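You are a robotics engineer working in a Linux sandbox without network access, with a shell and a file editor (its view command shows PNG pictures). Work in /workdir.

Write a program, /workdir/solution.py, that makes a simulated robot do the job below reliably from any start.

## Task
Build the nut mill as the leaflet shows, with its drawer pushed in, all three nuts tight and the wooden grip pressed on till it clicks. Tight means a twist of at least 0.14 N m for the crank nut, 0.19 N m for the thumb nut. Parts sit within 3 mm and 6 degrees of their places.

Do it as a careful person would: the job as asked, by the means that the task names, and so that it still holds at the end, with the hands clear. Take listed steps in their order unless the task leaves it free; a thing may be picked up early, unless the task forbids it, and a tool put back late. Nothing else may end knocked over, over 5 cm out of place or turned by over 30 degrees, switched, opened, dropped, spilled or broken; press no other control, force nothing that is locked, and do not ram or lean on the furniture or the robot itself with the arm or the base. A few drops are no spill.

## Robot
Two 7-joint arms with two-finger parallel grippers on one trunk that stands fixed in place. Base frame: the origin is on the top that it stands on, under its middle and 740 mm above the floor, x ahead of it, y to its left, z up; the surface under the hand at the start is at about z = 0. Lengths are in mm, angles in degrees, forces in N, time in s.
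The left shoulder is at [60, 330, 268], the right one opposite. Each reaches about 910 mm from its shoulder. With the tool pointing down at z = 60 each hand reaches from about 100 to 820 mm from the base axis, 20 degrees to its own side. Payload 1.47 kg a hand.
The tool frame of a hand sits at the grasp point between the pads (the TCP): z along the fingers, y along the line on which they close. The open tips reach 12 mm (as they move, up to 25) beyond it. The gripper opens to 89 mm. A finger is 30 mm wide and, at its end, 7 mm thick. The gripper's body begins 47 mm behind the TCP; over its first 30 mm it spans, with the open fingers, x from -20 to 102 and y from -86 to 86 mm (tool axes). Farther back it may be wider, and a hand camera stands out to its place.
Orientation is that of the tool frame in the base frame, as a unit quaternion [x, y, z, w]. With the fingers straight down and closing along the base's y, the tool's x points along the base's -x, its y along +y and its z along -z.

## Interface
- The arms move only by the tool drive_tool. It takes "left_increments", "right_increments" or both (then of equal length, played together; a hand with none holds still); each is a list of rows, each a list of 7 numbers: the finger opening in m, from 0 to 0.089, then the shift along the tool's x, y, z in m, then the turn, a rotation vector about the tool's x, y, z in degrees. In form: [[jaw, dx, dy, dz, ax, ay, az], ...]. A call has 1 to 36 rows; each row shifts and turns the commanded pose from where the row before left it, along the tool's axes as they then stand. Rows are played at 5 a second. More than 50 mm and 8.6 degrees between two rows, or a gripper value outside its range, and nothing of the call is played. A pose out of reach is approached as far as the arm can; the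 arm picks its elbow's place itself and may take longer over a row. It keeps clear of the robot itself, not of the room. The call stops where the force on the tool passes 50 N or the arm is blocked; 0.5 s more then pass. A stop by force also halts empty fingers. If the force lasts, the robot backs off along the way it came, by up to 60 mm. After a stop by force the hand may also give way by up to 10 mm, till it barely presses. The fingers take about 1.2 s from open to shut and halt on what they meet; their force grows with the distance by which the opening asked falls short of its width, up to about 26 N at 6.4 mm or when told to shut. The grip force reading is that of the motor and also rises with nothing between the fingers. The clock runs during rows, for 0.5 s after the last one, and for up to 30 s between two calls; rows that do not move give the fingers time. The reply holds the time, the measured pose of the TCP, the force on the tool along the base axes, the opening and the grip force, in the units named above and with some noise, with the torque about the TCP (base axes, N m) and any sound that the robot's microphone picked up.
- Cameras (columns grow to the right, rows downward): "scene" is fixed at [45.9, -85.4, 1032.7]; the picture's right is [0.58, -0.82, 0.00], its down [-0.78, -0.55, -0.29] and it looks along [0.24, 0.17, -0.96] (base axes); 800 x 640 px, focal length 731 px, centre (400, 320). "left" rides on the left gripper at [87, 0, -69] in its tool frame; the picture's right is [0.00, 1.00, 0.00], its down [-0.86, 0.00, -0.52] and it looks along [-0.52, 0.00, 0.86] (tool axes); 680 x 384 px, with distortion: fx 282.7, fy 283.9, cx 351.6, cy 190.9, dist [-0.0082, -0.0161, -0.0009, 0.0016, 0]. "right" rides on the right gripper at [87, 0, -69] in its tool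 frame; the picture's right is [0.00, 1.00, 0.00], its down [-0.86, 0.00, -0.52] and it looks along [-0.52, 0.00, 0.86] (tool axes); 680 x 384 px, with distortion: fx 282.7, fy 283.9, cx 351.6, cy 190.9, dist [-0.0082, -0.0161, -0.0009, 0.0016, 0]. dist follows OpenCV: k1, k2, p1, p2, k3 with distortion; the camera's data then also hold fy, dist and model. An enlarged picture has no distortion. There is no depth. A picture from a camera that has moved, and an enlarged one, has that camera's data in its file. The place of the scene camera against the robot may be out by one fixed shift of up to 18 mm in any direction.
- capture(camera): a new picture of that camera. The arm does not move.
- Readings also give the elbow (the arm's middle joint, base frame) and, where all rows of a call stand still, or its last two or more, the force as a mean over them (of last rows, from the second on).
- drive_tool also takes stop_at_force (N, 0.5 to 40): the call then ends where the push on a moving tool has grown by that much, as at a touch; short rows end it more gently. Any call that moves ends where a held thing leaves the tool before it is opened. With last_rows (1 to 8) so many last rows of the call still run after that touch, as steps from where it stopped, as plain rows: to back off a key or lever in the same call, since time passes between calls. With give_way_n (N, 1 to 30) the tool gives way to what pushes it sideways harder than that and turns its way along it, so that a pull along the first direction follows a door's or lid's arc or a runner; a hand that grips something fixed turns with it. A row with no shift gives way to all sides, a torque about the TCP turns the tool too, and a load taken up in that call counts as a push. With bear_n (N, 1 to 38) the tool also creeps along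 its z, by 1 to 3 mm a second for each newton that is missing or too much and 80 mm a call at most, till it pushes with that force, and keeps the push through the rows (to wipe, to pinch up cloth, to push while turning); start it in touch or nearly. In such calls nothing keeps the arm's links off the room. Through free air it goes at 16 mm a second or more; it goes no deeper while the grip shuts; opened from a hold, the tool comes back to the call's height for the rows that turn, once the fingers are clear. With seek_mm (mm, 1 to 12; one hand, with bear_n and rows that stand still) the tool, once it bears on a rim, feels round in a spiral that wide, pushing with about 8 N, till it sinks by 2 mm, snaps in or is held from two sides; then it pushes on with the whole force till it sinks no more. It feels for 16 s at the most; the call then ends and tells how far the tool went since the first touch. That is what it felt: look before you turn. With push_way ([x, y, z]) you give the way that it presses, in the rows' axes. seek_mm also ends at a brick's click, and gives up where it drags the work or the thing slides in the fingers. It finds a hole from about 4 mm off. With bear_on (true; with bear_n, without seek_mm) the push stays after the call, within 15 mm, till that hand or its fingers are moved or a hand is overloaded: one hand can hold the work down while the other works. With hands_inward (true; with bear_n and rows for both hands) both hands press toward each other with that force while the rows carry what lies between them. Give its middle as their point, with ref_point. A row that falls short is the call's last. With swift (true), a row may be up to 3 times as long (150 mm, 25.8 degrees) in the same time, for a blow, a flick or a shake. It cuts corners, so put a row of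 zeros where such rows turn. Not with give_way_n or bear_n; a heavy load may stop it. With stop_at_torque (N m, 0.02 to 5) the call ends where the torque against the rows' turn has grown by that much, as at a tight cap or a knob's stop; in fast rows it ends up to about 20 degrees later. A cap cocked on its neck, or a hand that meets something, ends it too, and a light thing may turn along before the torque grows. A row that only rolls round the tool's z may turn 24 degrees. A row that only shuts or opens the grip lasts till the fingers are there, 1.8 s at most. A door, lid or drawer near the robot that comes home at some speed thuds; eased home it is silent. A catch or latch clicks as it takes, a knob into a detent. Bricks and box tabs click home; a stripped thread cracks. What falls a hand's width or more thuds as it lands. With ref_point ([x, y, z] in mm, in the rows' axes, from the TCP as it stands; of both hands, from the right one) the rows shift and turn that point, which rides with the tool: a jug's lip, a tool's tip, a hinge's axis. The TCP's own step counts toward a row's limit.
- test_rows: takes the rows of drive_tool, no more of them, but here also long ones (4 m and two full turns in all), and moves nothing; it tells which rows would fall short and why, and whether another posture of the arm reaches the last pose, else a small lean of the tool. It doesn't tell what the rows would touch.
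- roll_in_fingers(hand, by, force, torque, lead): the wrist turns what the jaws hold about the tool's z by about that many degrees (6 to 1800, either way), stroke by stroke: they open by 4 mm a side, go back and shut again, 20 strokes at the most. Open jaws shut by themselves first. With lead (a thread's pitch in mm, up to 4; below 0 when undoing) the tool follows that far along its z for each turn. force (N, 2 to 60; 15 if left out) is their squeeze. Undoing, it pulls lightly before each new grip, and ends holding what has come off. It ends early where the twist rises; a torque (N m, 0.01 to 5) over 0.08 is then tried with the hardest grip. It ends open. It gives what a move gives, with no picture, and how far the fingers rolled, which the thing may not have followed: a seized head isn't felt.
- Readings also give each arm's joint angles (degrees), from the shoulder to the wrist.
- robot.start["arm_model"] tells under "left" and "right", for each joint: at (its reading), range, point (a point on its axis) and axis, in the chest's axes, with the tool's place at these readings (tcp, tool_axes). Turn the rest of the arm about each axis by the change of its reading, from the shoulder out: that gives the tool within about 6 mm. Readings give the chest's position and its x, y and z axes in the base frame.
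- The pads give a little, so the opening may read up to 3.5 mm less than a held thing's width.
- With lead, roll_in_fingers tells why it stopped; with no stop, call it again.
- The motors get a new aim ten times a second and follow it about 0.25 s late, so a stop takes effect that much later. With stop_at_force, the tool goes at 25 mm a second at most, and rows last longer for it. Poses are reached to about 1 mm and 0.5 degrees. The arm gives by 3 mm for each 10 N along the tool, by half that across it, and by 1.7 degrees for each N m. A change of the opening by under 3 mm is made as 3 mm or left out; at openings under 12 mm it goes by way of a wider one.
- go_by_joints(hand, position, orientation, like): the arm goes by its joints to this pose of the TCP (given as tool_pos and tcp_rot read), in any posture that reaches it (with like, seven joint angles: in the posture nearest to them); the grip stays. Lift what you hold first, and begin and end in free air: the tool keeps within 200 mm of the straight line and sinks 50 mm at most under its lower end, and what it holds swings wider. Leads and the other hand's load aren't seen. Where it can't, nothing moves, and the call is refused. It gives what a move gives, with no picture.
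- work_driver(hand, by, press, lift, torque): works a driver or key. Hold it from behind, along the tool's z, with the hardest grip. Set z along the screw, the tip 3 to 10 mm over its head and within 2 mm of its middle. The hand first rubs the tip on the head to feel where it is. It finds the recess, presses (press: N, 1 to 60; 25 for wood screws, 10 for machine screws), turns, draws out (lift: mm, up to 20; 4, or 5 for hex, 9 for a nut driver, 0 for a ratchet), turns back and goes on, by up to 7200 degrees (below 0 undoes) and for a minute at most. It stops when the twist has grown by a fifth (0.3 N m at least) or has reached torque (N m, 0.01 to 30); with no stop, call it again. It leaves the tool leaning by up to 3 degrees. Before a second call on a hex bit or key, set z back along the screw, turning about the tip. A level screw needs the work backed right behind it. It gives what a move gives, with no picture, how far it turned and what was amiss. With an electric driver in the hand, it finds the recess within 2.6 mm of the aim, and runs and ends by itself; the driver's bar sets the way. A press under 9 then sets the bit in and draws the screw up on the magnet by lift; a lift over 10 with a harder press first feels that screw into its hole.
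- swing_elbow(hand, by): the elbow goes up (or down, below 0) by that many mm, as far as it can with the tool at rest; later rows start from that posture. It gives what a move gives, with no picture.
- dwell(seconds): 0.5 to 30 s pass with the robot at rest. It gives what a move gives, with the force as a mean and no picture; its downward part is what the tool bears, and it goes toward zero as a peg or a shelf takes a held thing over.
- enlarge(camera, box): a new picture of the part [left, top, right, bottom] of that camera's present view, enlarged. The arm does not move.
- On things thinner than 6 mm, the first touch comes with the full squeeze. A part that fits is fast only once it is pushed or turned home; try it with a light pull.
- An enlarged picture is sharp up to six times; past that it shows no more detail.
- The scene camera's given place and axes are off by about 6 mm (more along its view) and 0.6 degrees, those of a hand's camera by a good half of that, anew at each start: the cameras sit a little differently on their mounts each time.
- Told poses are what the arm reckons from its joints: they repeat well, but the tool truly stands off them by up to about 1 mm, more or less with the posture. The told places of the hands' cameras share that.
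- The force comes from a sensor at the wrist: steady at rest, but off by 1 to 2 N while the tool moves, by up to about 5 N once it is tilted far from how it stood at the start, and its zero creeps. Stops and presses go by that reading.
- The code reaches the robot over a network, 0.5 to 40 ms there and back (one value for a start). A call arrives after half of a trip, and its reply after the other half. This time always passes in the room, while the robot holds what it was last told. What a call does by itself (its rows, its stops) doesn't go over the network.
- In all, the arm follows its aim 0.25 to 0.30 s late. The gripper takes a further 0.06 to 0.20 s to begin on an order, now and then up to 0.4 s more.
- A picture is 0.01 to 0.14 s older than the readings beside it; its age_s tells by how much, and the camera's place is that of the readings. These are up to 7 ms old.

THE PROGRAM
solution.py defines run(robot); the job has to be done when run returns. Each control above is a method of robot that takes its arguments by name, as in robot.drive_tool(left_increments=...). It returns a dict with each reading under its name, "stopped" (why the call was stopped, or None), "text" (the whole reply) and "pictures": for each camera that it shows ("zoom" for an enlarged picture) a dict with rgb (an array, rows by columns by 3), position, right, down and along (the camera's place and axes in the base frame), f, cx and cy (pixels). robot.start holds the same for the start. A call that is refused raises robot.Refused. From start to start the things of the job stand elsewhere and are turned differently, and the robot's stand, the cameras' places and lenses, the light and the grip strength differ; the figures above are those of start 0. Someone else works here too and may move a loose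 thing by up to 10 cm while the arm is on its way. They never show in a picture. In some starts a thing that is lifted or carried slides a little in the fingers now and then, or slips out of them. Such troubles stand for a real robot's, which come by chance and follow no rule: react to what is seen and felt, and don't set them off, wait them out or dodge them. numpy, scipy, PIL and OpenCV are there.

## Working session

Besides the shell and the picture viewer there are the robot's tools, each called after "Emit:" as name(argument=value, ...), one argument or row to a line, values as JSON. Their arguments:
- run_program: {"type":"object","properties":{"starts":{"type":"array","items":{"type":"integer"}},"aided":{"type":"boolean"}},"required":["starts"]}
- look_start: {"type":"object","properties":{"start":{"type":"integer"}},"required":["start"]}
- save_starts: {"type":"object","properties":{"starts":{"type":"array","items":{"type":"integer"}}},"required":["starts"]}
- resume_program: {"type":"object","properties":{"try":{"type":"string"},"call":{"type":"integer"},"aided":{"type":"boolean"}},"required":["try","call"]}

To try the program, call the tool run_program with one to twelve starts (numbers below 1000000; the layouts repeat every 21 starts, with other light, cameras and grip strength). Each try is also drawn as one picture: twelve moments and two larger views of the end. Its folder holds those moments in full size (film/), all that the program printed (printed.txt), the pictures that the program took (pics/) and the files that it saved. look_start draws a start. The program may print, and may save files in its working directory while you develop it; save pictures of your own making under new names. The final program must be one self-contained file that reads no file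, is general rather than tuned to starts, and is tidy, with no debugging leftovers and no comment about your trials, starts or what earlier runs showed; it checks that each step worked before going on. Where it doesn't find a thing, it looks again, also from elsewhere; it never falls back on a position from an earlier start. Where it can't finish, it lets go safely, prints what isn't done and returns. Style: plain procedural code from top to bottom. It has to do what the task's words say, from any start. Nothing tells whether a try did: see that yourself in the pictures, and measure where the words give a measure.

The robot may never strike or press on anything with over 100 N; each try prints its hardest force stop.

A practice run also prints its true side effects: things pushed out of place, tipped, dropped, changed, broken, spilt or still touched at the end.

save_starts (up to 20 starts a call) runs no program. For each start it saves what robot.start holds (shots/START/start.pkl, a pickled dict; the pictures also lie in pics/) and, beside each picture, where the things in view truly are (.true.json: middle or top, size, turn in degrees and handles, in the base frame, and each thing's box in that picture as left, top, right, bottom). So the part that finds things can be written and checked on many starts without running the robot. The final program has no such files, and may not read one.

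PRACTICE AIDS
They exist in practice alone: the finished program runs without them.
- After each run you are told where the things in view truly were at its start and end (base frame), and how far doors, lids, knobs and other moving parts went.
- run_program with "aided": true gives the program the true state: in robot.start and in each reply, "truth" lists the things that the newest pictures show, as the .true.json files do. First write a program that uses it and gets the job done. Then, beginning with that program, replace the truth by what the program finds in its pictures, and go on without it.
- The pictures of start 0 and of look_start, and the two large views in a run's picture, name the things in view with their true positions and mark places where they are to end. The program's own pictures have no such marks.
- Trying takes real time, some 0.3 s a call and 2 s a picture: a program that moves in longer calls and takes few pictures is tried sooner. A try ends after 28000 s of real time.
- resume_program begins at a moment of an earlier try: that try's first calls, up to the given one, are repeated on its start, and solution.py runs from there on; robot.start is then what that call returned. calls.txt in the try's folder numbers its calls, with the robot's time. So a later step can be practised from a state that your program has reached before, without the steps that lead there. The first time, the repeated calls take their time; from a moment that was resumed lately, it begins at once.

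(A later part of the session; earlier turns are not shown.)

```bash
cd /workdir; cat src/45_routes.py
```

```text
# ---------------------------------------------------------------------------------------------
# The arms' postures
# ---------------------------------------------------------------------------------------------

# From shoulder to elbow, wrist and grasp point, each in the axes of its own link.
UPPER_ARM, FOREARM, HAND = np.array([(52.5, 0, 293), (-77.5, 0, 342.5), (-76, 0, 246.8)])
# Balls (x, y, z, radius) that fill the left elbow and forearm, in the forearm's axes.
BALLS = np.array([(0, 0, 0, 58), (0, 50, 0, 52), (0, 95, 0, 48), (-55, 70, 60, 52), (-77, 20, 130, 52), (-77, 10, 165, 52),
                  (-77, 0, 200, 52), (-77, 0, 235, 58), (-77, 0, 270, 68), (-77, 0, 306, 68), (-77, 0, 342, 68)], float)
ACROSS = np.array([0, 1.0, 0])


def side_of(hand):
    return 1 if hand == 'left' else -1


def other_hand(hand):
    return HANDS[hand == 'left']


def spins(axis, angles):
    return Rotation.from_rotvec(np.outer(angles, axis), degrees=True).as_matrix()


def units(vectors):
    return vectors / np.linalg.norm(vectors, axis=-1, keepdims=True)


def angle_of(sine, cosine):
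    return np.degrees(np.arctan2(sine, cosine))


def joints_of(work, hand):
    return np.array(work['readings'][hand + '_joint angles'])


def arm_at(work, hand, postures):
    """The tool's poses and the arm's balls for rows of joint angles."""
    turns = list(map(spins, [-side_of(hand) * UP, ACROSS] * 4, np.transpose(postures)))
    upper = turns[0] @ turns[1] @ turns[2]
    fore = upper @ turns[3]
    wrist = fore @ turns[4] @ turns[5]
    elbows, tools = work['shoulder'][hand] + upper @ UPPER_ARM, np.tile(np.eye(4), (len(upper), 1, 1))
    tools[:, :3, :3], tools[:, :3, 3] = wrist @ turns[6] * (-1, -1, 1), elbows + fore @ FOREARM + wrist @ HAND
    balls = np.tile(BALLS * (1, side_of(hand), 1, 1), (len(upper), 1, 1))
    balls[..., :3] = elbows[:, None] + balls[..., :3] @ fore.transpose(0, 2, 1)
    return tools, balls


def postures_for(work, hand, pose):
    """Rows of joint angles that take the tool to the pose, and how far each tips the elbow aside."""
    upper_length, fore_length = np.linalg.norm([UPPER_ARM, FOREARM], axis=1)
    out, axes = pose[:3, 3] - work['shoulder'][hand], pose[:3, :3] * (-1, -1, 1)
    roll = wrap(angle_of(*(np.cross(UP, out) @ axes)[:2]) + np.arange(0, 360, 5))
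    wrist = axes @ spins(UP, -roll)
    way = out - wrist @ HAND
    span = np.linalg.norm(way, axis=1)
    able = (span > 100) & (span < upper_length + fore_length - 12)
    span, way = span.clip(100, upper_length + fore_length - 12), units(way)
    at_wrist = np.arccos((span ** 2 + fore_length ** 2 - upper_length ** 2) / (2 * span * fore_length))
    at_shoulder = np.arccos((span ** 2 + upper_length ** 2 - fore_length ** 2) / (2 * span * upper_length))
    dip = at_wrist - np.arctan(FOREARM[0] / FOREARM[2])
    bend = np.degrees(dip + at_shoulder + np.arctan(UPPER_ARM[0] / UPPER_ARM[2]))
    # The elbow has to stand so that the forearm is square to the wrist's hinge.
    top = units(UP - way[:, 2:] * way)
    aside = np.cross(top, way)
    along, above, beside = ((wrist[:, :, 1] * axis).sum(1) for axis in (way, top, aside))
    cosine = along / np.tan(dip) / np.hypot(above, beside)
    swivel = np.arctan2(beside, above) - np.sign(beside) * np.arccos(cosine.clip(-1, 1))
    raised = np.cos(swivel)[:, None] * top + np.sin(swivel)[:, None] * aside
    hinge, forward = np.cross(raised, way), np.cos(dip)[:, None] * way - np.sin(dip)[:, None] * raised
    fore = np.stack([np.cross(hinge, forward), hinge, forward], -1)
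    upper, last = fore @ spins(ACROSS, -bend), fore.transpose(0, 2, 1) @ wrist
    ahead = np.where(upper[:, 2, 0] > 0, -1, 1)
    postures = np.c_[angle_of(ahead * upper[:, 1, 2], ahead * upper[:, 0, 2]),
                     ahead * np.degrees(np.arccos(upper[:, 2, 2].clip(-1, 1))),
                     angle_of(ahead * upper[:, 2, 1], -ahead * upper[:, 2, 0]), bend,
                     angle_of(-last[:, 0, 1], last[:, 1, 1]), angle_of(-last[:, 2, 0], last[:, 2, 2]), roll]
    postures[:, ::2] *= -side_of(hand)
    able &= np.abs(cosine) < 1
    return postures[able], np.degrees(swivel[able])


def wall_room(work, low, high):
    """How far boxes with those corners stay from the walls."""
    (_, right), (back, left) = work['table']
    return np.minimum.reduce([back - high[..., 0], left - high[..., 1], low[..., 1] - right])


def arm_room(work, balls):
    """For each posture, how far its balls stay from the walls and the mast; they may come nearer to the table."""
    centres, radii = balls[..., :3], balls[..., 3:]
    mast = np.linalg.norm(centres[..., :2], axis=-1) - radii[..., 0] - 55
    return np.minimum.reduce([wall_room(work, centres - radii, centres + radii), mast, 4 * (centres - radii)[..., 2] - 16]).min(1)


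def good_postures(work, hand, pose, like=None):
    """The joint angles that will do for the pose, each with its strain, the best first."""
    postures, swivel = postures_for(work, hand, pose)
    if not len(postures):
        return []
    low, high = work['ranges'][hand].T
    slack, room = np.minimum(postures - low, high - postures).min(1), arm_room(work, arm_at(work, hand, postures)[1])
    strain = ((swivel / 25) ** 2 + (postures[:, 2] / 70) ** 2 + (postures[:, 4] / 100) ** 2 + (postures[:, 6] / 130) ** 4
              + ((postures[:, 3] - 169) / 4.5).clip(0) ** 2 + (1 - slack / 15).clip(0) ** 2 + (1.6 - room / 55).clip(0) ** 2)
    able = (slack > 3) & (room > 8) & (np.abs(swivel) < 60) & (np.abs(postures[:, 4]) < 100)
    order = np.argsort(strain if like is None else strain + (((postures - like) / 20) ** 2).sum(1))
    return [(postures[i], strain[i]) for i in order if able[i]]


def best_posture(work, hand, pose, like=None):
    return next(iter(good_postures(work, hand, pose, like)), (None, np.inf))


def followed(work, hand, joints, poses):
    """The postures that the arm takes, from the given one on, when its tool is led through the poses."""
    postures, starts = [joints], [arm_at(work, hand, [joints])[0][0], *poses]
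    for start, end in zip(starts, poses):
        for step in between(start, end, 25, 12):
            tools = np.vstack([arm_at(work, hand, joints + np.eye(8, 7, -1) / 100)[0], [step]])
            changes = np.c_[tools[1:, :3, 3] - tools[0, :3, 3], spin_of(tools[1:, :3, :3] @ tools[0, :3, :3].T)]
            joints = joints + np.linalg.pinv(changes[:7].T) @ changes[7] / 100
        postures.append(joints)
    return np.array(postures)


def wall_gaps(work, hand, joints, poses):
    """The room that the arm has in the given posture and at each of the poses that it is led through."""
    return arm_room(work, arm_at(work, hand, followed(work, hand, joints, poses))[1])


# ---------------------------------------------------------------------------------------------
# Room to move
# ---------------------------------------------------------------------------------------------

ROOMY = 25
# About how far the hand goes for a degree of each joint.
LEVERS = np.array([8, 6, 4, 5, 4, 4, 1.5])


def around(cloud, place, reach):
    return cloud[(np.abs(cloud[:, 0] - place[0]) < reach) & (np.abs(cloud[:, 1] - place[1]) < reach)]


def room_round(form, pose, cloud):
    """How far the shape is from the cloud, up to ROOMY."""
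    (low, high), (x, y, z, doubt) = extent(form, pose), cloud.T
    reach = doubt + ROOMY
    near = cloud[(z + reach > low[2]) & (x + reach > low[0]) & (x - reach < high[0]) & (y + reach > low[1]) & (y - reach < high[1])]
    points, reach = carry(inverse(pose), near[:, :3]), near[:, 3:] + ROOMY
    inside = ((points + reach > form['low']) & (points - reach < form['high'])).all(1)
    return np.min(distance_to(form, points[inside]) - near[inside, 3], initial=ROOMY)


def hand_room(work, pose, opening, cloud, load=None):
    """How far a hand and its load (a shape and its pose in the tool) stay from cloud, walls and table."""
    form = hand_shape(opening)
    low, high = extent(form, pose)
    room = min(room_round(form, pose, cloud), 6 * low[2], wall_room(work, low, high) - 5)
    return min(room, room_round(load[0], pose @ load[1], cloud)) if load else room


def forearm_room(work, hand, balls, cloud):
    """How far the balls of one posture stay from the cloud, the arm's own base left aside and the elbow's play allowed for."""
    tall = cloud[cloud[:, 2] + cloud[:, 3] > (balls[:, 2] - balls[:, 3]).min() - ROOMY]
    tall = tall[np.linalg.norm(tall[:, :2] - work['shoulder'][hand][:2], axis=1) > 70]
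    gaps = cdist(balls[:, :3], tall[:, :3]) - balls[:, 3:] - tall[:, 3] - 8
    return min(np.min(gaps, initial=ROOMY), arm_room(work, balls[None])[0])


def shoulder_balls(work, hand, joints):
    across = spin(-side_of(hand) * joints[0] * UP) @ ACROSS
    return np.c_[work['shoulder'][hand] + np.outer((-60, 0, 60), across), np.full(3, 62)]


def upper_arm(work, hand):
    """Balls (x, y, z, radius) that fill an arm from its shoulder to its elbow, as it stands."""
    return np.linspace((*work['shoulder'][hand], 110), (*work['readings'][hand + '_elbow'], 68), 4)


def awkwardness(work, hand, pose, opening, cloud, height=0, load=None):
    """How ill a pose suits the hand, coming straight down to it from that height; infinite if it won't do."""
    joints, strain = best_posture(work, hand, pose)
    if np.isinf(strain):
        return np.inf
    room = forearm_room(work, hand, arm_at(work, hand, [joints])[1][0], cloud)
    cloud = np.vstack([around(cloud, pose[:3, 3], 400), shoulder_balls(work, hand, joints), upper_arm(work, other_hand(hand))])
    for z in spread(0, height, 18):
        room = min(room, hand_room(work, shifted(pose, z * UP), opening, cloud, load))
        if room < 1:
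            return np.inf
    return 12 / room + strain


def fits(work, hand, pose, opening, cloud, height=0, load=None):
    return np.isfinite(awkwardness(work, hand, pose, opening, cloud, height, load))


def ranked(options, cost):
    """The options of finite cost, the cheapest first."""
    costs = [cost(option) for option in options]
    return [options[i] for i in np.argsort(costs, kind='stable') if np.isfinite(costs[i])]


def load_of(work, hand):
    name = held_by(work, hand)
    return name and (shape_of(name), work['things'][name]['in hand'])


def arm_cloud(work, hand):
    """Points (x, y, z, radius) that stand for an arm and its hand as they are."""
    balls = arm_at(work, hand, [joints_of(work, hand)])[1][0]
    skin = carry(tool_pose(work, hand), surface(hand_shape(opening_of(work, hand)))[::3])
    return np.vstack([upper_arm(work, hand), balls + (0, 0, 0, 10), np.c_[skin, np.full(len(skin), 3)]])


def base_cloud(work, hand):
    """Points on an arm's base, with the berth that the robot gives it in moves by joints."""
    return cloud_of('arm base', flat_pose(*work['shoulder'][hand][:2]), 9)


def stand_off(work, hand, goal):
    """The goal, or a pose beside it if it is too near to an arm's base for a move by joints."""
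    nearer = HANDS[int(goal[1, 3] < 0)]
    lack = 8 - room_round(hand_shape(work['jaw'][hand]), goal, base_cloud(work, nearer))
    return shifted(goal, 1.2 * lack * units((goal[:3, 3] - work['shoulder'][nearer]) * (1, 1, 0))) if lack > 0 else goal


def plain_routes(work, hand, first, last):
    """Lists of postures that lead from one posture to another: straight, and ever higher up, across and down."""
    start, goal = arm_at(work, hand, [first, last])[0]

    def raised(pose, joints, height):
        return [best_posture(work, hand, shifted(pose, (height - pose[2, 3]) * UP), joints)[0]] if height > pose[2, 3] + 5 else []

    lower, higher = sorted((start[2, 3], goal[2, 3]))
    if gap_between(start, goal) < 70 or lower > 160:
        yield [first, last]
    for height in (max(higher, 160), max(higher, 160) + 40, 250, 290, 330):
        route = [first, *raised(start, first, height), *raised(goal, last, height), last]
        if all(joints is not None for joints in route):
            yield route


def winding_route(work, hand, first, last, is_open):
    """Feels for a route from both of its ends, straight up at first and then at random, till the two meet."""
    trees, dice = ([[first]], [[last]]), np.random.default_rng(0)
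    for turn in range(360):
        near, far = trees[::(-1) ** turn]
        branch = near[-1] if turn < 12 else near[dice.integers(len(near))]
        pose = arm_at(work, hand, branch[-1:])[0][0]
        x, y, z, yaw = (0, 0, 30, 0) if turn < 12 else dice.uniform((-150, -150, -20, -70), (150, 150, 120, 70)) * dice.uniform(0.2, 1)
        pose = pose_at(pose[:3, 3] + (x, y, z), spin((0, 0, yaw)) @ pose[:3, :3])
        joints = best_posture(work, hand, pose, branch[-1])[0] if pose[2, 3] < 380 else None
        if joints is not None and is_open([branch[-1], joints]):
            near.append([*branch, joints])
            other = min(far, key=lambda route: np.abs(route[-1] - joints) @ LEVERS)
            if is_open([joints, other[-1]]):
                return (near[-1] + other[::-1])[::(-1) ** turn]
    return None


def stops_on(work, hand, leg):
    """Postures along a leg, so close that the robot keeps to it; in one move it won't lower its wrist far under the tool."""
    postures = np.linspace(*leg, 61)
    tools, balls = arm_at(work, hand, postures)
    hang = (tools[:, 2, 3] - balls[:, -1, 2]).clip(-25)
    way = np.cumsum(np.maximum(np.abs(np.diff(postures, axis=0)) @ LEVERS / 650, np.diff(hang) / 35))
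    return postures[np.searchsorted(way, np.linspace(0, way[-1], int(way[-1]) + 2)[1:]) + 1]


def find_route(work, hand, goal, onward):
    """Postures that lead through free air from the present one to the goal, and let the tool go onward; or None."""
    load, first = load_of(work, hand), joints_of(work, hand)
    cloud = np.vstack([obstacles(work), arm_cloud(work, other_hand(hand)), *(base_cloud(work, arm) for arm in HANDS)])
    opening = max(opening_of(work, hand), work['jaw'][hand])
    postures = good_postures(work, hand, goal, best_posture(work, hand, onward[0])[0] if len(onward) else None)
    last = next((joints for joints, _ in postures[:8] if wall_gaps(work, hand, joints, onward).min() > 8), None)

    def room(pose, balls):
        return min(hand_room(work, pose, opening, cloud, load), forearm_room(work, hand, balls, cloud))

    def free(pose, balls):
        """Away from the route's ends, the hand has to stay high and keep more room."""
        height = min(end[2, 3] - 15 + max(gap_between(pose, end) - 50, 0) for end, _ in ends)
        need = min(min(gap - 1, 6) + gap_between(pose, end) / 10 for end, gap in ends)
        return pose[2, 3] > min(height, 125) and room(pose, balls) >= min(need, 12)

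    def is_open(route):
        steps = [np.linspace(a, b, int(np.abs(b - a) @ LEVERS / 22) + 2)[1:] for a, b in zip(route, route[1:])]
        poses, balls = arm_at(work, hand, np.vstack(steps))
        return all(map(free, poses[3::6], balls[3::6])) and all(map(free, poses, balls))

    if last is None:
        return None
    ends = [(pose, room(pose, balls)) for pose, balls in zip(*arm_at(work, hand, [first, last]))]
    if ends[1][1] < -3:
        return None
    return next(filter(is_open, plain_routes(work, hand, first, last)), None) or winding_route(work, hand, first, last, is_open)


def take_posture(work, hand, joints):
    """Moves the arm's joints to those angles; tells whether the robot did just that."""
    (pose,), balls = arm_at(work, hand, [joints])
    DBG = joints_of(work, hand)
    try:
        reply = call(work, 'go_by_joints', hand=hand, position=pose[:3, 3].tolist(), like=joints.tolist(),
                     orientation=Rotation.from_matrix(pose[:3, :3]).as_quat().tolist())
    except work['robot'].Refused as refusal:
        log('   refused', hand, P(pose), DBG, joints, str(refusal)[:40])
        return False
    if reply['stopped']:
        raise RuntimeError(f'the {hand} hand was {reply["stopped"]}')
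    astray = np.abs(arm_at(work, hand, [joints_of(work, hand)])[1] - balls).max()
    if astray > 12: log('   astray %.0f' % astray, hand, P(pose), DBG, joints, joints_of(work, hand))
    return astray < 60


def take_route(work, hand, route):
    """Moves the arm through the postures; tells whether the robot would go all the way."""
    return all(take_posture(work, hand, joints) for leg in zip(route, route[1:]) for joints in stops_on(work, hand, leg))


def edge_away(work, hand):
    """Moves the tool a little up and, if there is room, away from the robot's own body."""
    pose, cloud = tool_pose(work, hand), obstacles(work)
    ways = pose[:2, 3] - np.array([*work['shoulder'].values(), UP])[:, :2]
    lift = 30 * (pose[2, 3] < 220)
    goal = shifted(pose, (*30 * units((ways / np.linalg.norm(ways, axis=1, keepdims=True) ** 3).sum(0)), lift))
    roomy = hand_room(work, goal, opening_of(work, hand), cloud, load_of(work, hand)) > 5
    push_to(work, hand, goal if roomy else shifted(pose, 30 * UP), 10)


def travel(work, hand, goal, onward=()):
    """Takes the hand to the goal if there is a way; tells whether it is there and can go on through the onward poses."""
    stop = stand_off(work, hand, goal)
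    for last_try in (False, True):
        route = find_route(work, hand, stop, onward)
        if route is None:
            log('   no route', hand, P(goal))
            return False
        if take_route(work, hand, route):
            break
        if last_try or tool_pose(work, hand)[2, 3] > 200 or np.abs(joints_of(work, hand) - route[0]).max() > 1:
            return False
        edge_away(work, hand)
    if not held_by(work, hand) and abs(opening_of(work, hand) - work['jaw'][hand]) > 2:
        set_jaw(work, hand, work['jaw'][hand])
    if stop is not goal:
        go_straight(work, hand, goal, 6)
    rows = rows_through(work, hand, onward)
    return not rows or 'every row is in reach' in call(work, 'test_rows', **{hand + '_increments': rows})['text']


def station(hand, x, y, heading, pitch):
    """A tool pose high over the table for the left hand, or its mirror image for the right one."""
    return pose_at((x, side_of(hand) * y, 300), tool_axes(side_of(hand) * heading, pitch))


def park(work, hand):
    """Takes the hand up and out of the other one's way."""
    for _ in range(4):
        for x, y, heading in ((320, 560, 40), (390, 330, 0), (350, 300, 0)):
            goal = station(hand, x, y, heading, 0)
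            miss = inverse(tool_pose(work, hand)) @ goal
            if np.linalg.norm(miss[:3, 3]) < 5 and np.linalg.norm(spin_of(miss[:3, :3])) < 5 or travel(work, hand, goal):
                return
        edge_away(work, hand)
    raise RuntimeError(f'there is no way back for the {hand} hand')
```

```bash
cd /workdir; cat src/60_handling.py
```

```text
# ---------------------------------------------------------------------------------------------
# Taking and setting down
# ---------------------------------------------------------------------------------------------

# How an upright part is held: the spots, the height of the finger tips there, its width between
# the pads, and the headings of the tool in the part's axes.
ANY_WAY = tuple(range(0, 360, 15))
MIDDLE = ((0, 0),)
HOLDS = {
    'drawer': (((0, -18.5),), 14, 54, (90, 270)),
    'ring': (MIDDLE, 10.5, 48, ANY_WAY),
    'shaft': (MIDDLE, 72, 10, ANY_WAY),
    'hopper': (MIDDLE, 37, 84.5, ANY_WAY),
    'spacer': (MIDDLE, 46, 20, ANY_WAY),
    'bar': (MIDDLE, 1.5, 24, (0, 180)),
    'thumb nut': (MIDDLE, 4, 26, ANY_WAY),
    'bush': (MIDDLE, 2, 24, ANY_WAY),
    'collar': (MIDDLE, 3, 28, ANY_WAY),
    'crank': (((28, 0), (42, 0), (56, 0)), 2, 20, (0, 180)),
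    'crank nut': (MIDDLE, 4, 22, ANY_WAY),
    'grip': (MIDDLE, 19, 26, ANY_WAY),
}
# Further holds, which only serve to move a part: the crank's pin and the drawer's rear half.
SPARE_HOLDS = {'crank': (((CRANK_THROW, 0),), 14, 8, (60, 90, 120, 240, 270, 300)), 'drawer': (((0, 10), (0, 36)), 14, 54, (90, 270))}
# The x, y and z of the spots inside a part that the pads may cover, however it lies.
WAISTS = {
    'drawer': ((-16, 0, 16), (-18, 10, 38), (10, 27)), 'bar': ((-35, 0, 35), (-5, 5), (5,)), 'crank': ((20, 38, 53), (-4, 4), (5,)),
    **{kind: ((0,), (0,), heights) for kind, heights in {
        'ring': (6, 12, 18), 'shaft': (55, 75, 92), 'hopper': (6, 50), 'spacer': (10, 30, 50), 'thumb nut': (7, 13),
        'bush': (5,), 'collar': (5, 10), 'crank nut': (7, 13), 'grip': (25,)}.items()}}
# Every way up that a part can be, by tilt and bearing, as the rotation that turns it so.
WAYS_UP = Rotation.from_euler('zy', [(-turn, -tilt) for tilt in range(0, 181, 5) for turn in range(0, 360, 5)], degrees=True).as_matrix()
# These can be built in from how they lie.
LIE_READY = ('grip', 'shaft')
PITCHES = (0, 15, -15, 30, -30, -37, 45, 60)
# The hopper is held aslant, so that the shaft passes beside the palm.
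BUILD_PITCH = {'hopper': 35}


def span_of(name, hold, half=17):
    """The least and the greatest y of the part beside fingers that are twice half wide, for a pose of the tool in the part's axes."""
    x, y, z = carry(inverse(hold), surface(shape_of(name))).T
    beside = y[(np.abs(x) < half) & (z < 26)]
    return beside.min(initial=0), beside.max(initial=0)


def gape_for(name, hold):
    """The opening in which the fingers go round the part."""
    return np.clip(2 * np.abs(span_of(name, hold)).max() + 9, 17, WIDEST)


def holding_pose(spot, width, heading, pitch, shy=0):
    """The tool's pose with its lowest finger corner level with the spot, and its pads above it or shy of it."""
    axes, tip = tool_axes(heading, pitch), finger_reach(width)
    pad = axes @ (-8 * np.clip(pitch / 30, -1, 1), 0, tip - 6) + spin((0, 0, heading)) @ (shy * np.sign(pitch), 0, 0)
    corner = axes @ (-15.5 * np.sign(pitch), 0, tip)
    return pose_at(np.subtract(spot, (pad[0], pad[1], corner[2])), axes)


def upright_holds(name, pitch):
    """Tool poses, in the part's axes, that hold it as it stands."""
    spots, tips, width, headings = HOLDS[kind_of(name)]
    return [holding_pose((*spot, tips), width, heading, pitch) for spot in spots for heading in headings]


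def holds_on(work, name, pitches, makeshift=False, shy=0):
    """Tool poses, in the part's axes, that hold it if it rests ready: the usual ones, or makeshifts for a tight spot."""
    pose, form, kind = pose_of(work, name), shape_of(name), kind_of(name)
    spots, tips, width, headings = SPARE_HOLDS.get(kind, HOLDS[kind]) if makeshift else HOLDS[kind]
    if tilt_of(pose) < 30:
        holds = [(holding_pose((*spot, 1.5 if makeshift and tips < 5 else tips), width, heading, pitch, shy), spot)
                 for pitch, spot, heading in product(pitches, spots, headings)]
        # The pads have to reach well past the middle of its top, or they squeeze it out.
        return [hold for hold, spot in holds if carry(inverse(hold), (*spot, form['high'][2]))[2] < finger_reach(width) - 3.5]
    if tilt_of(pose) > 125 or kind not in LIE_READY:
        return []
    spots, headings = carry(pose, [(0, 0, min(tips + more, form['high'][2] - 3)) for more in (6, 12)]), (0, 180)
    if makeshift and kind == 'grip':
        spots, headings = [middle_of(form, pose)], (90, 270)
    floor = carry(pose, surface(form))[:, 2].min() + 1.5
    return [inverse(pose) @ holding_pose((x, y, max(floor, z - 9)), width, bearing(pose[:3, 2]) + heading, pitch, shy)
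            for pitch, (x, y, z), heading in product(pitches, spots, headings)]


def settling(name):
    """For each way up: how low the part reaches, how roughly it settles, and whether it ends upright (0), lying (1) or over (2)."""
    form, ups = shape_of(name), WAYS_UP[:, 2]
    if 'settling' not in form:
        grid = np.stack(np.meshgrid(*map(spread, form['low'], form['high'], (1.7, 1.7, 1.7))), -1).reshape(-1, 3)
        lows = np.array([(surface(form) @ up).min() for up in ups])
        heights = ups @ grid[buried(form, grid, 0)].mean(0) - lows
        nearby = [np.flatnonzero(ups @ up > np.cos(np.radians(11))) for up in ups]
        rests = np.array([ways[heights[ways].argmin()] for ways in nearby])
        for _ in range(6):
            rests = rests[rests]
        ends = np.digitize(-np.abs(ups[rests, 2]) if kind_of(name) in TWO_FACED else -ups[rests, 2], (-0.8, 0.8))
        falls = heights - heights[rests] + np.degrees(np.arccos((ups * ups[rests]).sum(1).clip(max=1))) / 8
        form['settling'] = lows, np.where([np.ptp(ends[ways]) for ways in nearby], 1e3, falls), ends
    return form['settling']


def releases(name, hold):
    """Ways (cost, rotation, height) to let go of a part that is held so, for the hand to stay off the table; the best first."""
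    (lows, falls, ends), ups, gape = settling(name), WAYS_UP[:, 2], gape_for(name, hold)
    hand = np.vstack([corners(solid, hold) for solid in hand_shape(gape)['solids'] + finger_blocks(gape - 9)[:2]])
    heights = (lows + 0.8 - (ups @ hand.T).min(1)).clip(0)
    _, rolls, leans = np.degrees(np.arccos((-ups @ hold[:3, :3]).clip(-1, 1))).T
    costs = 50 * ends + falls + heights + (leans / 25) ** 2 + ((rolls - 90) / 20) ** 2 + 4 * ((ups[:, 2] < 1) | (heights > 3))
    best = {np.argmin(costs + 1e3 * (leans > most)) for most in (82, 62, 47, 32)}
    return [(costs[i], WAYS_UP[i], heights[i]) for i in sorted(best, key=costs.__getitem__) if falls[i] + heights[i] < 35]


def release_cost(name, hold):
    return min((cost for cost, _, _ in releases(name, hold)), default=np.inf)


def fallen_holds(work, name):
    """Lists of holds on a part that lies anyhow; those come first from which it can best be stood up."""
    pose, skin, spots = pose_of(work, name), surface(shape_of(name)), list(product(*WAISTS[kind_of(name)]))
    up, turned_part, options = pose[2, :3], kind_of(name) in (*ROUND, 'shaft'), []
    ways = [units(np.cross(UP, up + (1e-6, 0, 0))), UP] if turned_part else np.eye(3)
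    for across, spot in product([side * way for way in ways for side in (-1, 1) if abs(way @ up) < 0.55], spots):
        down = units(across * (across @ up) - up)
        level = np.c_[np.cross(across, down), across, down]
        low, high = span_of(name, pose_at(spot - 20 * down, level), 5)
        width = high - low
        for pitch, aside, depth in product(PITCHES, (0, -9, 9) if turned_part else (0,), (5, 9, 14)):
            hold = pose_at(spot, level @ spin((0, pitch, 0))) @ pose_at((aside, (low + high) / 2, depth - finger_reach(width)))
            if gape_for(name, hold) - 10.5 < width < 86 and extent(hand_shape(width), pose @ hold)[0][2] > 1 and \
                    distance_to(hand_shape(width + 9), carry(inverse(hold), skin)).min() > 1.5:
                options.append((release_cost(name, hold) + (pitch / 35) ** 2 + abs(aside) / 6 + (14 - depth) / 4, hold))
    holds = [hold for _, hold in ranked(options, lambda option: option[0])]
    yaws = ANY_WAY if turned_part and abs(up[2]) > 0.85 else (0,)
    for first, last in ((0, 6), (6, 20), (20, 60), (60, len(holds))):
        group = [turned((0, 0, yaw)) @ hold for hold in holds[first:last] for yaw in yaws]
        yield group[::len(group) // 300 * 6 + 1]
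    # As a last resort the fingers come askew, and turn the part as they shut.
    pivot = pose_at(middle_of(shape_of(name), np.eye(4)))
    yield [pivot @ turned(yaw * up) @ inverse(pivot) @ hold for hold in holds[::len(holds) // 60 + 1] for yaw in (-20, 20, -40, 40)]


def holds_to_move(work, name):
    """Lists of holds in which the part can be moved, the best first."""
    usual = holds_on(work, name, PITCHES)
    yield [hold for hold in usual if release_cost(name, hold) < 50] if tilt_of(pose_of(work, name)) > 30 else []
    yield usual
    for shy in (0, 4, 8, 12):
        yield holds_on(work, name, PITCHES, makeshift=True, shy=shy)
    if tilt_of(pose_of(work, name)) > 5:
        yield from fallen_holds(work, name)


def approach(work, hand, name, holds, suits):
    """Brings the open hand above the part, for the best of the holds that suits; gives that hold."""
    pose, cloud = pose_of(work, name), obstacles(work, [name])
    top = extent(shape_of(name), pose)[1][2]

    def height(hold):
        return top + 25 - extent(hand_shape(gape_for(name, hold)), pose @ hold)[0][2]

    def cost(hold):
        return awkwardness(work, hand, pose @ hold, gape_for(name, hold), cloud, height(hold)) + (180 - tilt_of(pose @ hold)) / 12

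    for hold in islice(filter(suits, ranked(holds, cost)), 10):
        park(work, other_hand(hand))
        work['jaw'][hand] = gape_for(name, hold)
        if travel(work, hand, shifted(pose @ hold, height(hold) * UP), [pose @ hold]):
            return hold
    return None


def take(work, hand, name, holds, suits):
    """Picks the part up in one of the holds that suits, if the hand can."""
    for _ in range(3):
        hold, expected = approach(work, hand, name, holds, suits), pose_of(work, name)
        if hold is None:
            return False
        expect(work, hand, name, 7, 7.5)
        goal = pose_of(work, name) @ hold
        if angle_between(goal[:3, 0], (expected @ hold)[:3, 0]) < 20 and \
                fits(work, hand, goal, work['jaw'][hand], obstacles(work, [name])):
            break
    else:
        return False
    up = units(UP - goal[:3, 1] * goal[2, 1])
    settle(work, hand, shifted(goal, (tool_pose(work, hand)[2, 3] - goal[2, 3] - 18) * up / up[2]), 0.5)
    short = push_to(work, hand, goal, 4)
    if short > 3:
        raise RuntimeError(f'something is in the way of the fingers at the {name}')
    settle(work, hand, shifted(goal, max(short, 0) * up), 0.4)
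    work['things'][name] = {'hand': hand, 'in hand': inverse(tool_pose(work, hand)) @ pose_of(work, name), 'doubt': 0}
    work['things'][name]['in hand'][1, 3] = inverse(hold)[1, 3]
    set_jaw(work, hand, 0)
    show(work, hand, 'gripped ' + name)
    note_held(work, hand, name)
    foot = extent(shape_of(name), pose_of(work, name))[0][2]
    rise(work, hand, np.max(around(obstacles(work), pose_of(work, name)[:3, 3], 12)[:, 2] - foot + 8, initial=35))
    return True


def let_go(work, hand, name, pose):
    """Opens the fingers and lifts them clear of the part, which is to stay at that pose."""
    work['things'][name] = {'pose': pose, 'doubt': 2}
    set_jaw(work, hand, opening_of(work, hand) + 9)
    tips = extent(hand_shape(work['jaw'][hand]), tool_pose(work, hand))[0][2]
    rise(work, hand, max(extent(shape_of(name), pose)[1][2] + 25 - tips, 25))


def gap_map(work, cloud):
    """The level distance from each cell of the table to the cloud or the table's bounds."""
    low, high = work['table']
    free = np.ones(((high - low) / CELL).astype(int) + 1, np.uint8)
    free[[0, -1]] = free[:, [0, -1]] = 0
    free[cell_of(work, cloud)] = 0
    return cv2.distanceTransform(free, cv2.DIST_L2, 5) * CELL


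def cell_of(work, points):
    low, high = work['table']
    index = ((points[..., :2].clip(low, high - CELL / 2) - low) / CELL + 0.49).astype(int)
    return index[..., 0], index[..., 1]


def free_places(work, hand, name):
    """Places where the part may be left for the builder, the best first."""
    cloud = np.vstack([obstacles(work, [name]), work['kept free']])
    cells, form = level_cells(*work['table']), shape_of(name)
    room, tall = (gap_map(work, some)[cell_of(work, cells)] for some in (cloud, cloud[cloud[:, 2] > 100]))
    room -= np.linalg.norm((form['high'] - form['low'])[:2]) / 2
    reach = {arm: np.linalg.norm(cells[..., :2] - work['shoulder'][arm][:2], axis=-1) for arm in HANDS}
    cost = (np.linalg.norm(cells - pose_of(work, name)[:3, 3], axis=-1) / 10 + 2 * (40 - room).clip(0) + (110 - tall).clip(0)
            + (260 - np.minimum(*reach.values())).clip(0) + (np.maximum(reach[hand], reach[work['builder']]) - 560).clip(0) / 2
            + (190 - cells[..., 0]).clip(0))
    cost[room < 14] = np.inf
    places = []
    while len(places) < 8 and np.isfinite(cost.min()):
        places.append(cells[np.unravel_index(cost.argmin(), cost.shape)])
        cost[np.linalg.norm(cells - places[-1], axis=-1) < 50] = np.inf
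    return places


def let_settle(work, hand, name, pose):
    """Opens the fingers and draws them back from a part that has yet to settle; then looks how it lies."""
    del work['things'][name]
    set_jaw(work, hand, opening_of(work, hand) + 9)
    push_to(work, hand, tool_pose(work, hand) @ pose_at((0, 0, -30)), 5)
    rise(work, hand, 70)
    score, pose = examine(work, name, pose)
    if score < FAINT:
        raise RuntimeError(f'the {name} has not stayed where it was put')
    note_pose(work, name, pose, 1)


def go_to_set_down(work, hand, name, suits):
    """Carries the held part over a place where the builder can take it again; gives the pose to let it go in."""
    form, cloud, hold = shape_of(name), obstacles(work), hold_on(work, name)
    wanted = [other for other in upright_holds(name, BUILD_PITCH.get(name, 0))[::-1] if suits(other)]

    def cost(pose):
        easy = tilt_of(pose) > 1 or any(awkwardness(work, work['builder'], pose @ other, gape_for(name, other), cloud) < 3
                                        for other in wanted)
        return awkwardness(work, hand, shifted(pose @ hold, 3 * UP), gape_for(name, hold), cloud, 40) + (0 if easy else 5)

    for (_, axes, height), place in product(releases(name, hold), free_places(work, hand, name)):
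        for pose in ranked([resting(form, spin((0, 0, yaw)) @ axes, place + height * UP) for yaw in range(0, 360, 30)], cost)[:2]:
            if travel(work, hand, shifted(pose @ hold, 30 * UP), [pose @ hold]):
                return pose
    raise RuntimeError(f'there is no place to set the {name} down')


def set_down(work, hand, name, suits=lambda hold: True):
    """Leaves the held part on the table, upright if it can."""
    for _ in range(5):
        pose = go_to_set_down(work, hand, name, suits)
        if not has_slid(work, hand, name):
            short = push_to(work, hand, shifted(pose @ hold_on(work, name), -4 * UP), 3) - 4
            show(work, hand, 'set down %s short %.1f %s' % (name, short, P(pose)))
            if short < 5 and tilt_of(pose) < 1 and pose[2, 3] < 3:
                return let_go(work, hand, name, shifted(pose, -pose[2, 3] * UP))
            if short < 5:
                return let_settle(work, hand, name, pose)
            work['clutter'] = np.vstack([work['clutter'], (*middle_of(shape_of(name), pose)[:2], short, 10)])
            rise(work, hand, 40)
    raise RuntimeError(f'the {name} does not get down to the table')


def move_aside(work, name, suits=lambda hold: True, waiting=()):
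    """Moves a part to a free place, with either hand, and first its neighbours if they are in the way."""
    for _ in range(8):
        for holds in holds_to_move(work, name):
            for hand in (work['builder'], other_hand(work['builder'])):
                if take(work, hand, name, holds, partial(releases, name)):
                    return set_down(work, hand, name, suits)
        skin = carry(pose_of(work, name), surface(shape_of(name)))
        gaps = {other: distance_to(shape_of(other), carry(inverse(pose_of(work, other)), skin)).min()
                for other in loose_parts(work) if other not in (name, *waiting)}
        if min(gaps.values(), default=np.inf) < 50 and len(waiting) < 2:
            move_aside(work, min(gaps, key=gaps.get), waiting=(name, *waiting))
        else:
            # The heights of unknown things are upper bounds; the fingers feel their way where they are lowered.
            near = np.linalg.norm(work['clutter'][:, :2] - skin[:, :2].mean(0), axis=1) < 120
            work['clutter'][near, 2] = work['clutter'][near, 2] / 2 - 6
    raise RuntimeError(f'no hand can take the {name}')


def fetch(work, name, suits):
    """Gets the part into the builder's hand, in a hold that suits."""
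    for _ in range(7):
        if name not in work['things']:
            # It may lie hidden under a part that leans on it.
            for other in loose_parts(work):
                if 8 < tilt_of(pose_of(work, other)) < 30:
                    move_aside(work, other)
            raise RuntimeError(f'the {name} is not to be seen')
        if held_by(work, work['builder']) == name:
            return
        pitches = (BUILD_PITCH.get(name, 0),) if tilt_of(pose_of(work, name)) < 30 else (-30, -15, 0, 45)
        if take(work, work['builder'], name, holds_on(work, name, pitches), suits):
            return
        move_aside(work, name, suits)
    raise RuntimeError(f'the {name} cannot be taken as it has to be held')
```

```bash
cd /workdir; sed -n 1,280p src/80_steps.py
```

```text
# ---------------------------------------------------------------------------------------------
# The steps of the leaflet
# ---------------------------------------------------------------------------------------------

# For each part: where its foot ends in the mill's axes, the height of what it has to pass over,
# and what it is aimed at.
SEATS = {
    'drawer': ((0, -19.5, 10), 85, 'body'),
    'ring': ((0, 0, 63.9), 70, 'body'),
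    'shaft': ((0, 0, 57), 88, 'body'),
    'hopper': ((0, 0, 70), 181, 'ring'),
    'spacer 1': ((-POST_X, 0, 64), 146, 'post'),
    'spacer 2': ((POST_X, 0, 64), 146, 'post'),
    'bar': ((0, 0, 124), 181, 'body'),
    'thumb nut 1': ((-POST_X, 0, 134), 146, 'post'),
    'thumb nut 2': ((POST_X, 0, 134), 146, 'post'),
    'bush': ((0, 0, 134), 181, 'tip'),
    'collar': ((0, 0, 144), 181, 'tip'),
    'crank': ((0, 0, 159.5), 181, 'tip'),
    'crank nut': ((0, 0, 170), 181, 'tip'),
    'grip': ((CRANK_THROW, 0, 169), 192, 'pin'),
}
# The things that those guides belong to.
OWNERS = {'body': 'body', 'ring': 'ring', 'post': 'body', 'tip': 'shaft', 'pin': 'crank'}
# How far above its seat the hand lets a part go: spacers slide the last of the way, beside the
# hopper's rim, and nuts are screwed down.
LET_GO_ABOVE = {'spacer': 13, 'thumb nut': 10, 'crank nut': 7, 'grip': 1}
# The thread's pitch and the twist that a nut is tightened with.
THREADS = {'thumb nut': (1.25, 0.3), 'crank nut': (1.0, 0.23)}
STROKE = 150
NUT_GAPE = 35
CRANK_YAW = -45
REGRIPS = 5
# Shifts and turns that are tried in turn where a part does not go down.
NUDGES = ((0, 0, 0), (0.9, 0, 12), (-0.9, 0, -12), (0, 0.9, 24), (0, -0.9, -24), (0, 0, 36), (0, 0, -36), (0, 0, 45))


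def note_built(work, name, pose):
    work['things'][name] = {'on': 'body', 'seat': inverse(pose_of(work, 'body')) @ pose, 'doubt': 0}


def slide_in(work, hand):
    """Carries the held drawer into the slot, as far as the fingers can go; tells whether it got there."""
    before, inside = (pose_of(work, 'body') @ pose @ hold_on(work, 'drawer') for pose in DRAWER_WAY)
    if push_to(work, hand, before, 4) > 2:
        rise(work, hand, 60)
        if has_slid(work, hand, 'drawer'):
            return False
        raise RuntimeError('something lies before the slot')
    for aside in (0, 1.2, -1.2, 2.4, -2.4):
        shift = pose_of(work, 'body')[:3, 0] * aside
        settle(work, hand, shifted(before, shift))
        if has_slid(work, hand, 'drawer'):
            rise(work, hand, 60)
            return False
        short = push_to(work, hand, shifted(inside, shift), 6)
        show(work, hand, 'drawer short %.1f' % short)
        if short < 8:
            return True
        go_straight(work, hand, shifted(before, shift), 8)
    raise RuntimeError('the drawer does not enter the slot')


def clear_round_mill(work):
    """Moves aside the parts that would be hard to get at once the mill has grown beside them."""
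    mill, cloud = pose_of(work, 'body'), obstacles(work, loose_parts(work))
    for name in PARTS[1:]:
        if name in loose_parts(work) and gap_between(pose_of(work, name), mill) < 190:
            pose, holds = pose_of(work, name), holds_on(work, name, PITCHES)
            if not any(awkwardness(work, work['builder'], pose @ hold, gape_for(name, hold), cloud, 40) < 4 for hold in holds):
                log('   hemmed in', name)
                move_aside(work, name)
        cloud = np.vstack([cloud, cloud_of(name, mill @ pose_at(SEATS[name][0]))])


def insert_drawer(work):
    hand = work['builder']
    site_mill(work)
    clear_round_mill(work)
    mill, cloud = pose_of(work, 'body'), obstacles(work, ['drawer'])

    def suits(hold):
        return drawer_hold_suits(work, mill, hold, cloud)

    for _ in range(REGRIPS):
        fetch(work, 'drawer', suits)
        way = [mill @ pose @ hold_on(work, 'drawer') for pose in DRAWER_WAY]
        if not carry_over(work, hand, 'drawer', [shifted(way[0], 75 * UP), *way]):
            raise RuntimeError('there is no way to carry the drawer')
        if not has_slid(work, hand, 'drawer') and slide_in(work, hand):
            return let_go(work, hand, 'drawer', pose_of(work, 'drawer'))
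        set_down(work, hand, 'drawer', suits)
    raise RuntimeError('the drawer keeps sliding in the fingers')


def push_drawer(work):
    """Pushes the drawer home by its knob."""
    hand = work['builder']
    for force in (5, 8):
        mill, cloud = pose_of(work, 'body'), obstacles(work)
        work['jaw'][hand] = 0
        starts = [start for y in (-160, -138) for start in ranked(pushing_poses(y), lambda pose: awkwardness(work, hand, mill @ pose, 0, cloud, 50))]
        start = next((pose for pose in starts if travel(work, hand, shifted(mill @ pose, 45 * UP), [mill @ pose])), None)
        if start is None or push_to(work, hand, mill @ start, 4) > 3:
            del work['things']['drawer']
            raise RuntimeError('the fingers do not get before the drawer')
        home = shifted(start, (0, -86 - start[1, 3], 0))
        push_to(work, hand, mill @ home, force)
        show(work, hand, 'pushed ' + P(inverse(mill) @ tool_pose(work, hand)))
        go_straight(work, hand, mill @ shifted(home, (0, -26, 0)), 8)
        note_built(work, 'drawer', mill @ pose_at(SEATS['drawer'][0]))
        rise(work, hand, 100)
        set_jaw(work, hand, 60)
        expect(work, hand, 'body', 5, 2.5)
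        if not measure(work, hand, 'drawer', 8):
            break
        log('   drawer at', P(work['things']['drawer']['seat']))
        if abs(work['things']['drawer']['seat'][1, 3] - SEATS['drawer'][0][1]) < 2:
            return
    del work['things']['drawer']
    raise RuntimeError('the drawer is not seen all the way in')


def in_slot(work):
    """Whether the drawer has entered its slot; one that is seen nowhere is looked for there."""
    if 'drawer' not in work['things']:
        return True
    pose = inverse(pose_of(work, 'body')) @ pose_of(work, 'drawer')
    return abs(pose[0, 3]) < 8 and -112 < pose[1, 3] < 0 and abs(yaw_of(pose)) < 15


def fit_drawer(work):
    if not in_slot(work):
        insert_drawer(work)
    note_built(work, 'drawer', pose_of(work, 'body') @ DRAWER_WAY[1])
    push_drawer(work)
    work['kept free'] = np.zeros((0, 4))


def base_for(work, name):
    """The axes that the part's seat is told in, as far as they are known now."""
    owner = pose_of(work, OWNERS[SEATS[name][2]])
    return flat_pose(*owner[:2, 3], 0, yaw_of(owner))


def seats_for(work, name):
    """The poses in which the part may sit."""
    yaws = {'bar': (0, 180), 'crank': (0, 90, 180, 270)}.get(name, ANY_WAY)
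    return [base_for(work, name) @ flat_pose(*SEATS[name][0], yaw) for yaw in yaws]


def guide_of(work, name):
    """The shape and the pose of what the part is aimed at, and the things that may hide it."""
    place, _, guide = SEATS[name]
    if guide == 'body':
        return form_of(work, 'body'), pose_of(work, 'body'), neighbours(work, 'body')
    others = [(shape_of(other), pose_of(work, other)) for other in (*riders(work, 'body'), name) if other != OWNERS[guide]]
    return SHAPES[guide], pose_of(work, OWNERS[guide]) @ flat_pose(place[0] * (guide == 'post'), 0), others


def peek_poses(work, hand, name, over):
    """Poses near the given one from which the hand's camera sees the guide past the held part, the best first."""
    form, pose, others = guide_of(work, name)
    fingers, in_hand = shape(finger_blocks(opening_of(work, hand))), work['things'][name]['in hand']
    others, cloud = [thing for thing in others if thing[0] is not shape_of(name)], obstacles(work)

    def cost(tool):
        view = dict(camera_of(work, hand, tool), screens=[(fingers, tool), (shape_of(name), tool @ in_hand)])
        shown = len(visible_edges(form, pose, view, others)[0]) + 1
        strain = awkwardness(work, hand, tool, opening_of(work, hand), cloud, load=load_of(work, hand))
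        # The crank sags, so the height of its pin is in doubt.
        slant = angle_between(view['pose'][:3, 3] - middle_of(form, pose), UP) * (name == 'grip')
        return np.linalg.norm(tool[:3, 3] - over[:3, 3]) / 130 - np.log(shown) + strain / 5 + slant / 15

    ahead = np.cross(UP, over[:3, 1])
    return ranked([shifted(over, up * UP + aside * over[:3, 1] - back * ahead)
                   for up in (6, 40, 95) for aside in (0, 30, -30) for back in (0, 60, 120)], cost)


def aim(work, hand, name):
    """Measures where the part has to go."""
    guide = SEATS[name][2]
    if guide == 'body':
        return expect(work, hand, guide, 4, 2.5)
    form, rough, others = guide_of(work, name)
    reach, swing = 8 if guide == 'pin' else 4, 20 * (name == 'crank')
    views = [look(work, hand, corners(form, rough, reach + 5))]
    pose, match = find_near(form, rough, views, reach, swing, others, LEVEL_PLAY * (1, 1, 1, 1, 1, swing / 10))
    log('   aim', guide, P(pose), 'moved', (pose - rough)[:3, 3], '%.1f' % wrap(yaw_of(pose) - yaw_of(rough)), '%.2f' % match)
    if match < 0.3:
        raise RuntimeError(f'the {OWNERS[guide]} is not where it was')
    note_pose(work, OWNERS[guide], pose @ inverse(rough) @ pose_of(work, OWNERS[guide]))


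def carry_over(work, hand, name, way):
    """Brings the held part to the first pose of its way, and measures its guide; tells whether it could."""
    if not any(travel(work, hand, pose, way) for pose in peek_poses(work, hand, name, way[0])[:2]):
        return False
    log('   peek', way[0][:3, :3].T @ (tool_pose(work, hand) - way[0])[:3, 3])
    aim(work, hand, name)
    return travel(work, hand, way[0], way[1:])


def lower_onto(work, hand, name, seat, height):
    """Lowers the held part, feeling for its seat; gives the seat, or None if the part has to be gripped anew."""
    low, cloud, clear = LET_GO_ABOVE.get(kind_of(name), 0), obstacles(work), seat[2, 3] + height
    for x, y, yaw in NUDGES if name == 'crank' else NUDGES[:5]:
        turn, slid = turned((0, 0, yaw * (name == 'crank'))), has_slid(work, hand, name)
        goal = seat @ pose_at((x, y, low)) @ turn @ hold_on(work, name)
        if slid and ('nut' in name or not fits(work, hand, goal, opening_of(work, hand) + 9, cloud)):
            break
        settle(work, hand, shifted(goal, (height - low) * UP))
        short = push_to(work, hand, shifted(goal, -2 * UP * (kind_of(name) != 'spacer')), 4 if 'nut' in name or name == 'grip' else 7) - 2
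        show(work, hand, 'down %s short %.1f' % (name, short))
        if short < 2:
            return seat @ turn
        height = low + short + 3
        rise(work, hand, 3)
    rise(work, hand, clear - pose_of(work, name)[2, 3])
    return None


def stroke_from(pose):
    """The poses through which the tool turns in a stroke at a nut."""
    return [pose @ turned((0, 0, angle)) for angle in (0, STROKE / 2, STROKE)]


def put_on(work, name):
    """Fetches a part and lowers it onto its seat, still holding it; gives the seat."""
    hand, ((_, _, z), top, _) = work['builder'], SEATS[name]
    low, height = LET_GO_ABOVE.get(kind_of(name), 0), top + 10 - z
    cloud = obstacles(work, [name])

    def at_seat(seat, hold):
        return stroke_from(shifted(seat @ hold, low * UP))[:3 if 'nut' in name else 1]

    def cost(seat, hold):
        later = min(fork_cost(work, 'pin', seat, cloud), 10) if name == 'crank' else 0
        return later + max(awkwardness(work, hand, pose, gape_for(name, hold), cloud, height - low) for pose in at_seat(seat, hold))

    def suits(hold):
        return hold[2, 0] > -0.1 and any(np.isfinite(cost(seat, hold)) for seat in seats_for(work, name))

    for _ in range(REGRIPS):
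        fetch(work, name, suits)
        work['tried'].add(name)
        hold, base = hold_on(work, name), base_for(work, name)
        for seat in ranked(seats_for(work, name), partial(cost, hold=hold))[:6]:
            if carry_over(work, hand, name, [shifted(seat @ hold, height * UP), *at_seat(seat, hold)]):
                reached = lower_onto(work, hand, name, base_for(work, name) @ inverse(base) @ seat, height)
                if reached is not None:
                    return reached
                break
        set_down(work, hand, name, suits)
    raise RuntimeError(f'the {name} does not get to its seat')


def seen_seated(work, hand, name, seat):
    """The part's pose on or above its seat, if the hand's camera shows it there."""
    form, others = shape_of(name), things_near(work, seat[:3, 3], name)
    views = [look(work, hand, corners(form, seat, 12))]
    shifts = [z * UP + aside * tool_pose(work, hand)[:3, 1] for z in np.arange(-3, 14, 0.5) for aside in np.arange(-2, 2.1, 0.5)]
    pose = sweep(form, [seat], views, np.array(shifts), 0.7, others)[0]
    play = np.array([0.3, 0.3, 1, 4, 4, 4] if name == 'crank' else [0.3, 0.3, 1, 0, 0, 0])
    pose, match = fit(form, pose, views, play, others=others)
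    log('   seated', name, (pose - seat)[:3, 3], 'tilt %.1f' % tilt_of(pose), '%.2f' % match, '%.2f' % colour_match(kind_of(name), pose, views))
    return pose if match * colour_match(kind_of(name), pose, views) > 0.2 else None


def find_on_mill(work, name, seats):
    """Looks for the part on those seats, from where the builder is and then from other sides."""
    hand = work['builder']
    out = bearing(pose_of(work, 'body')[:3, 3] - work['shoulder'][hand])
    for roll in (None, 0, 100, -100):
        for seat in seats:
            if roll is None or go_to_see(work, hand, corners(shape_of(name), seat), out + roll, (0, 0, 60)):
                pose = seen_seated(work, hand, name, seat)
                if pose is not None:
                    return pose
    work['things'].pop(name, None)
```

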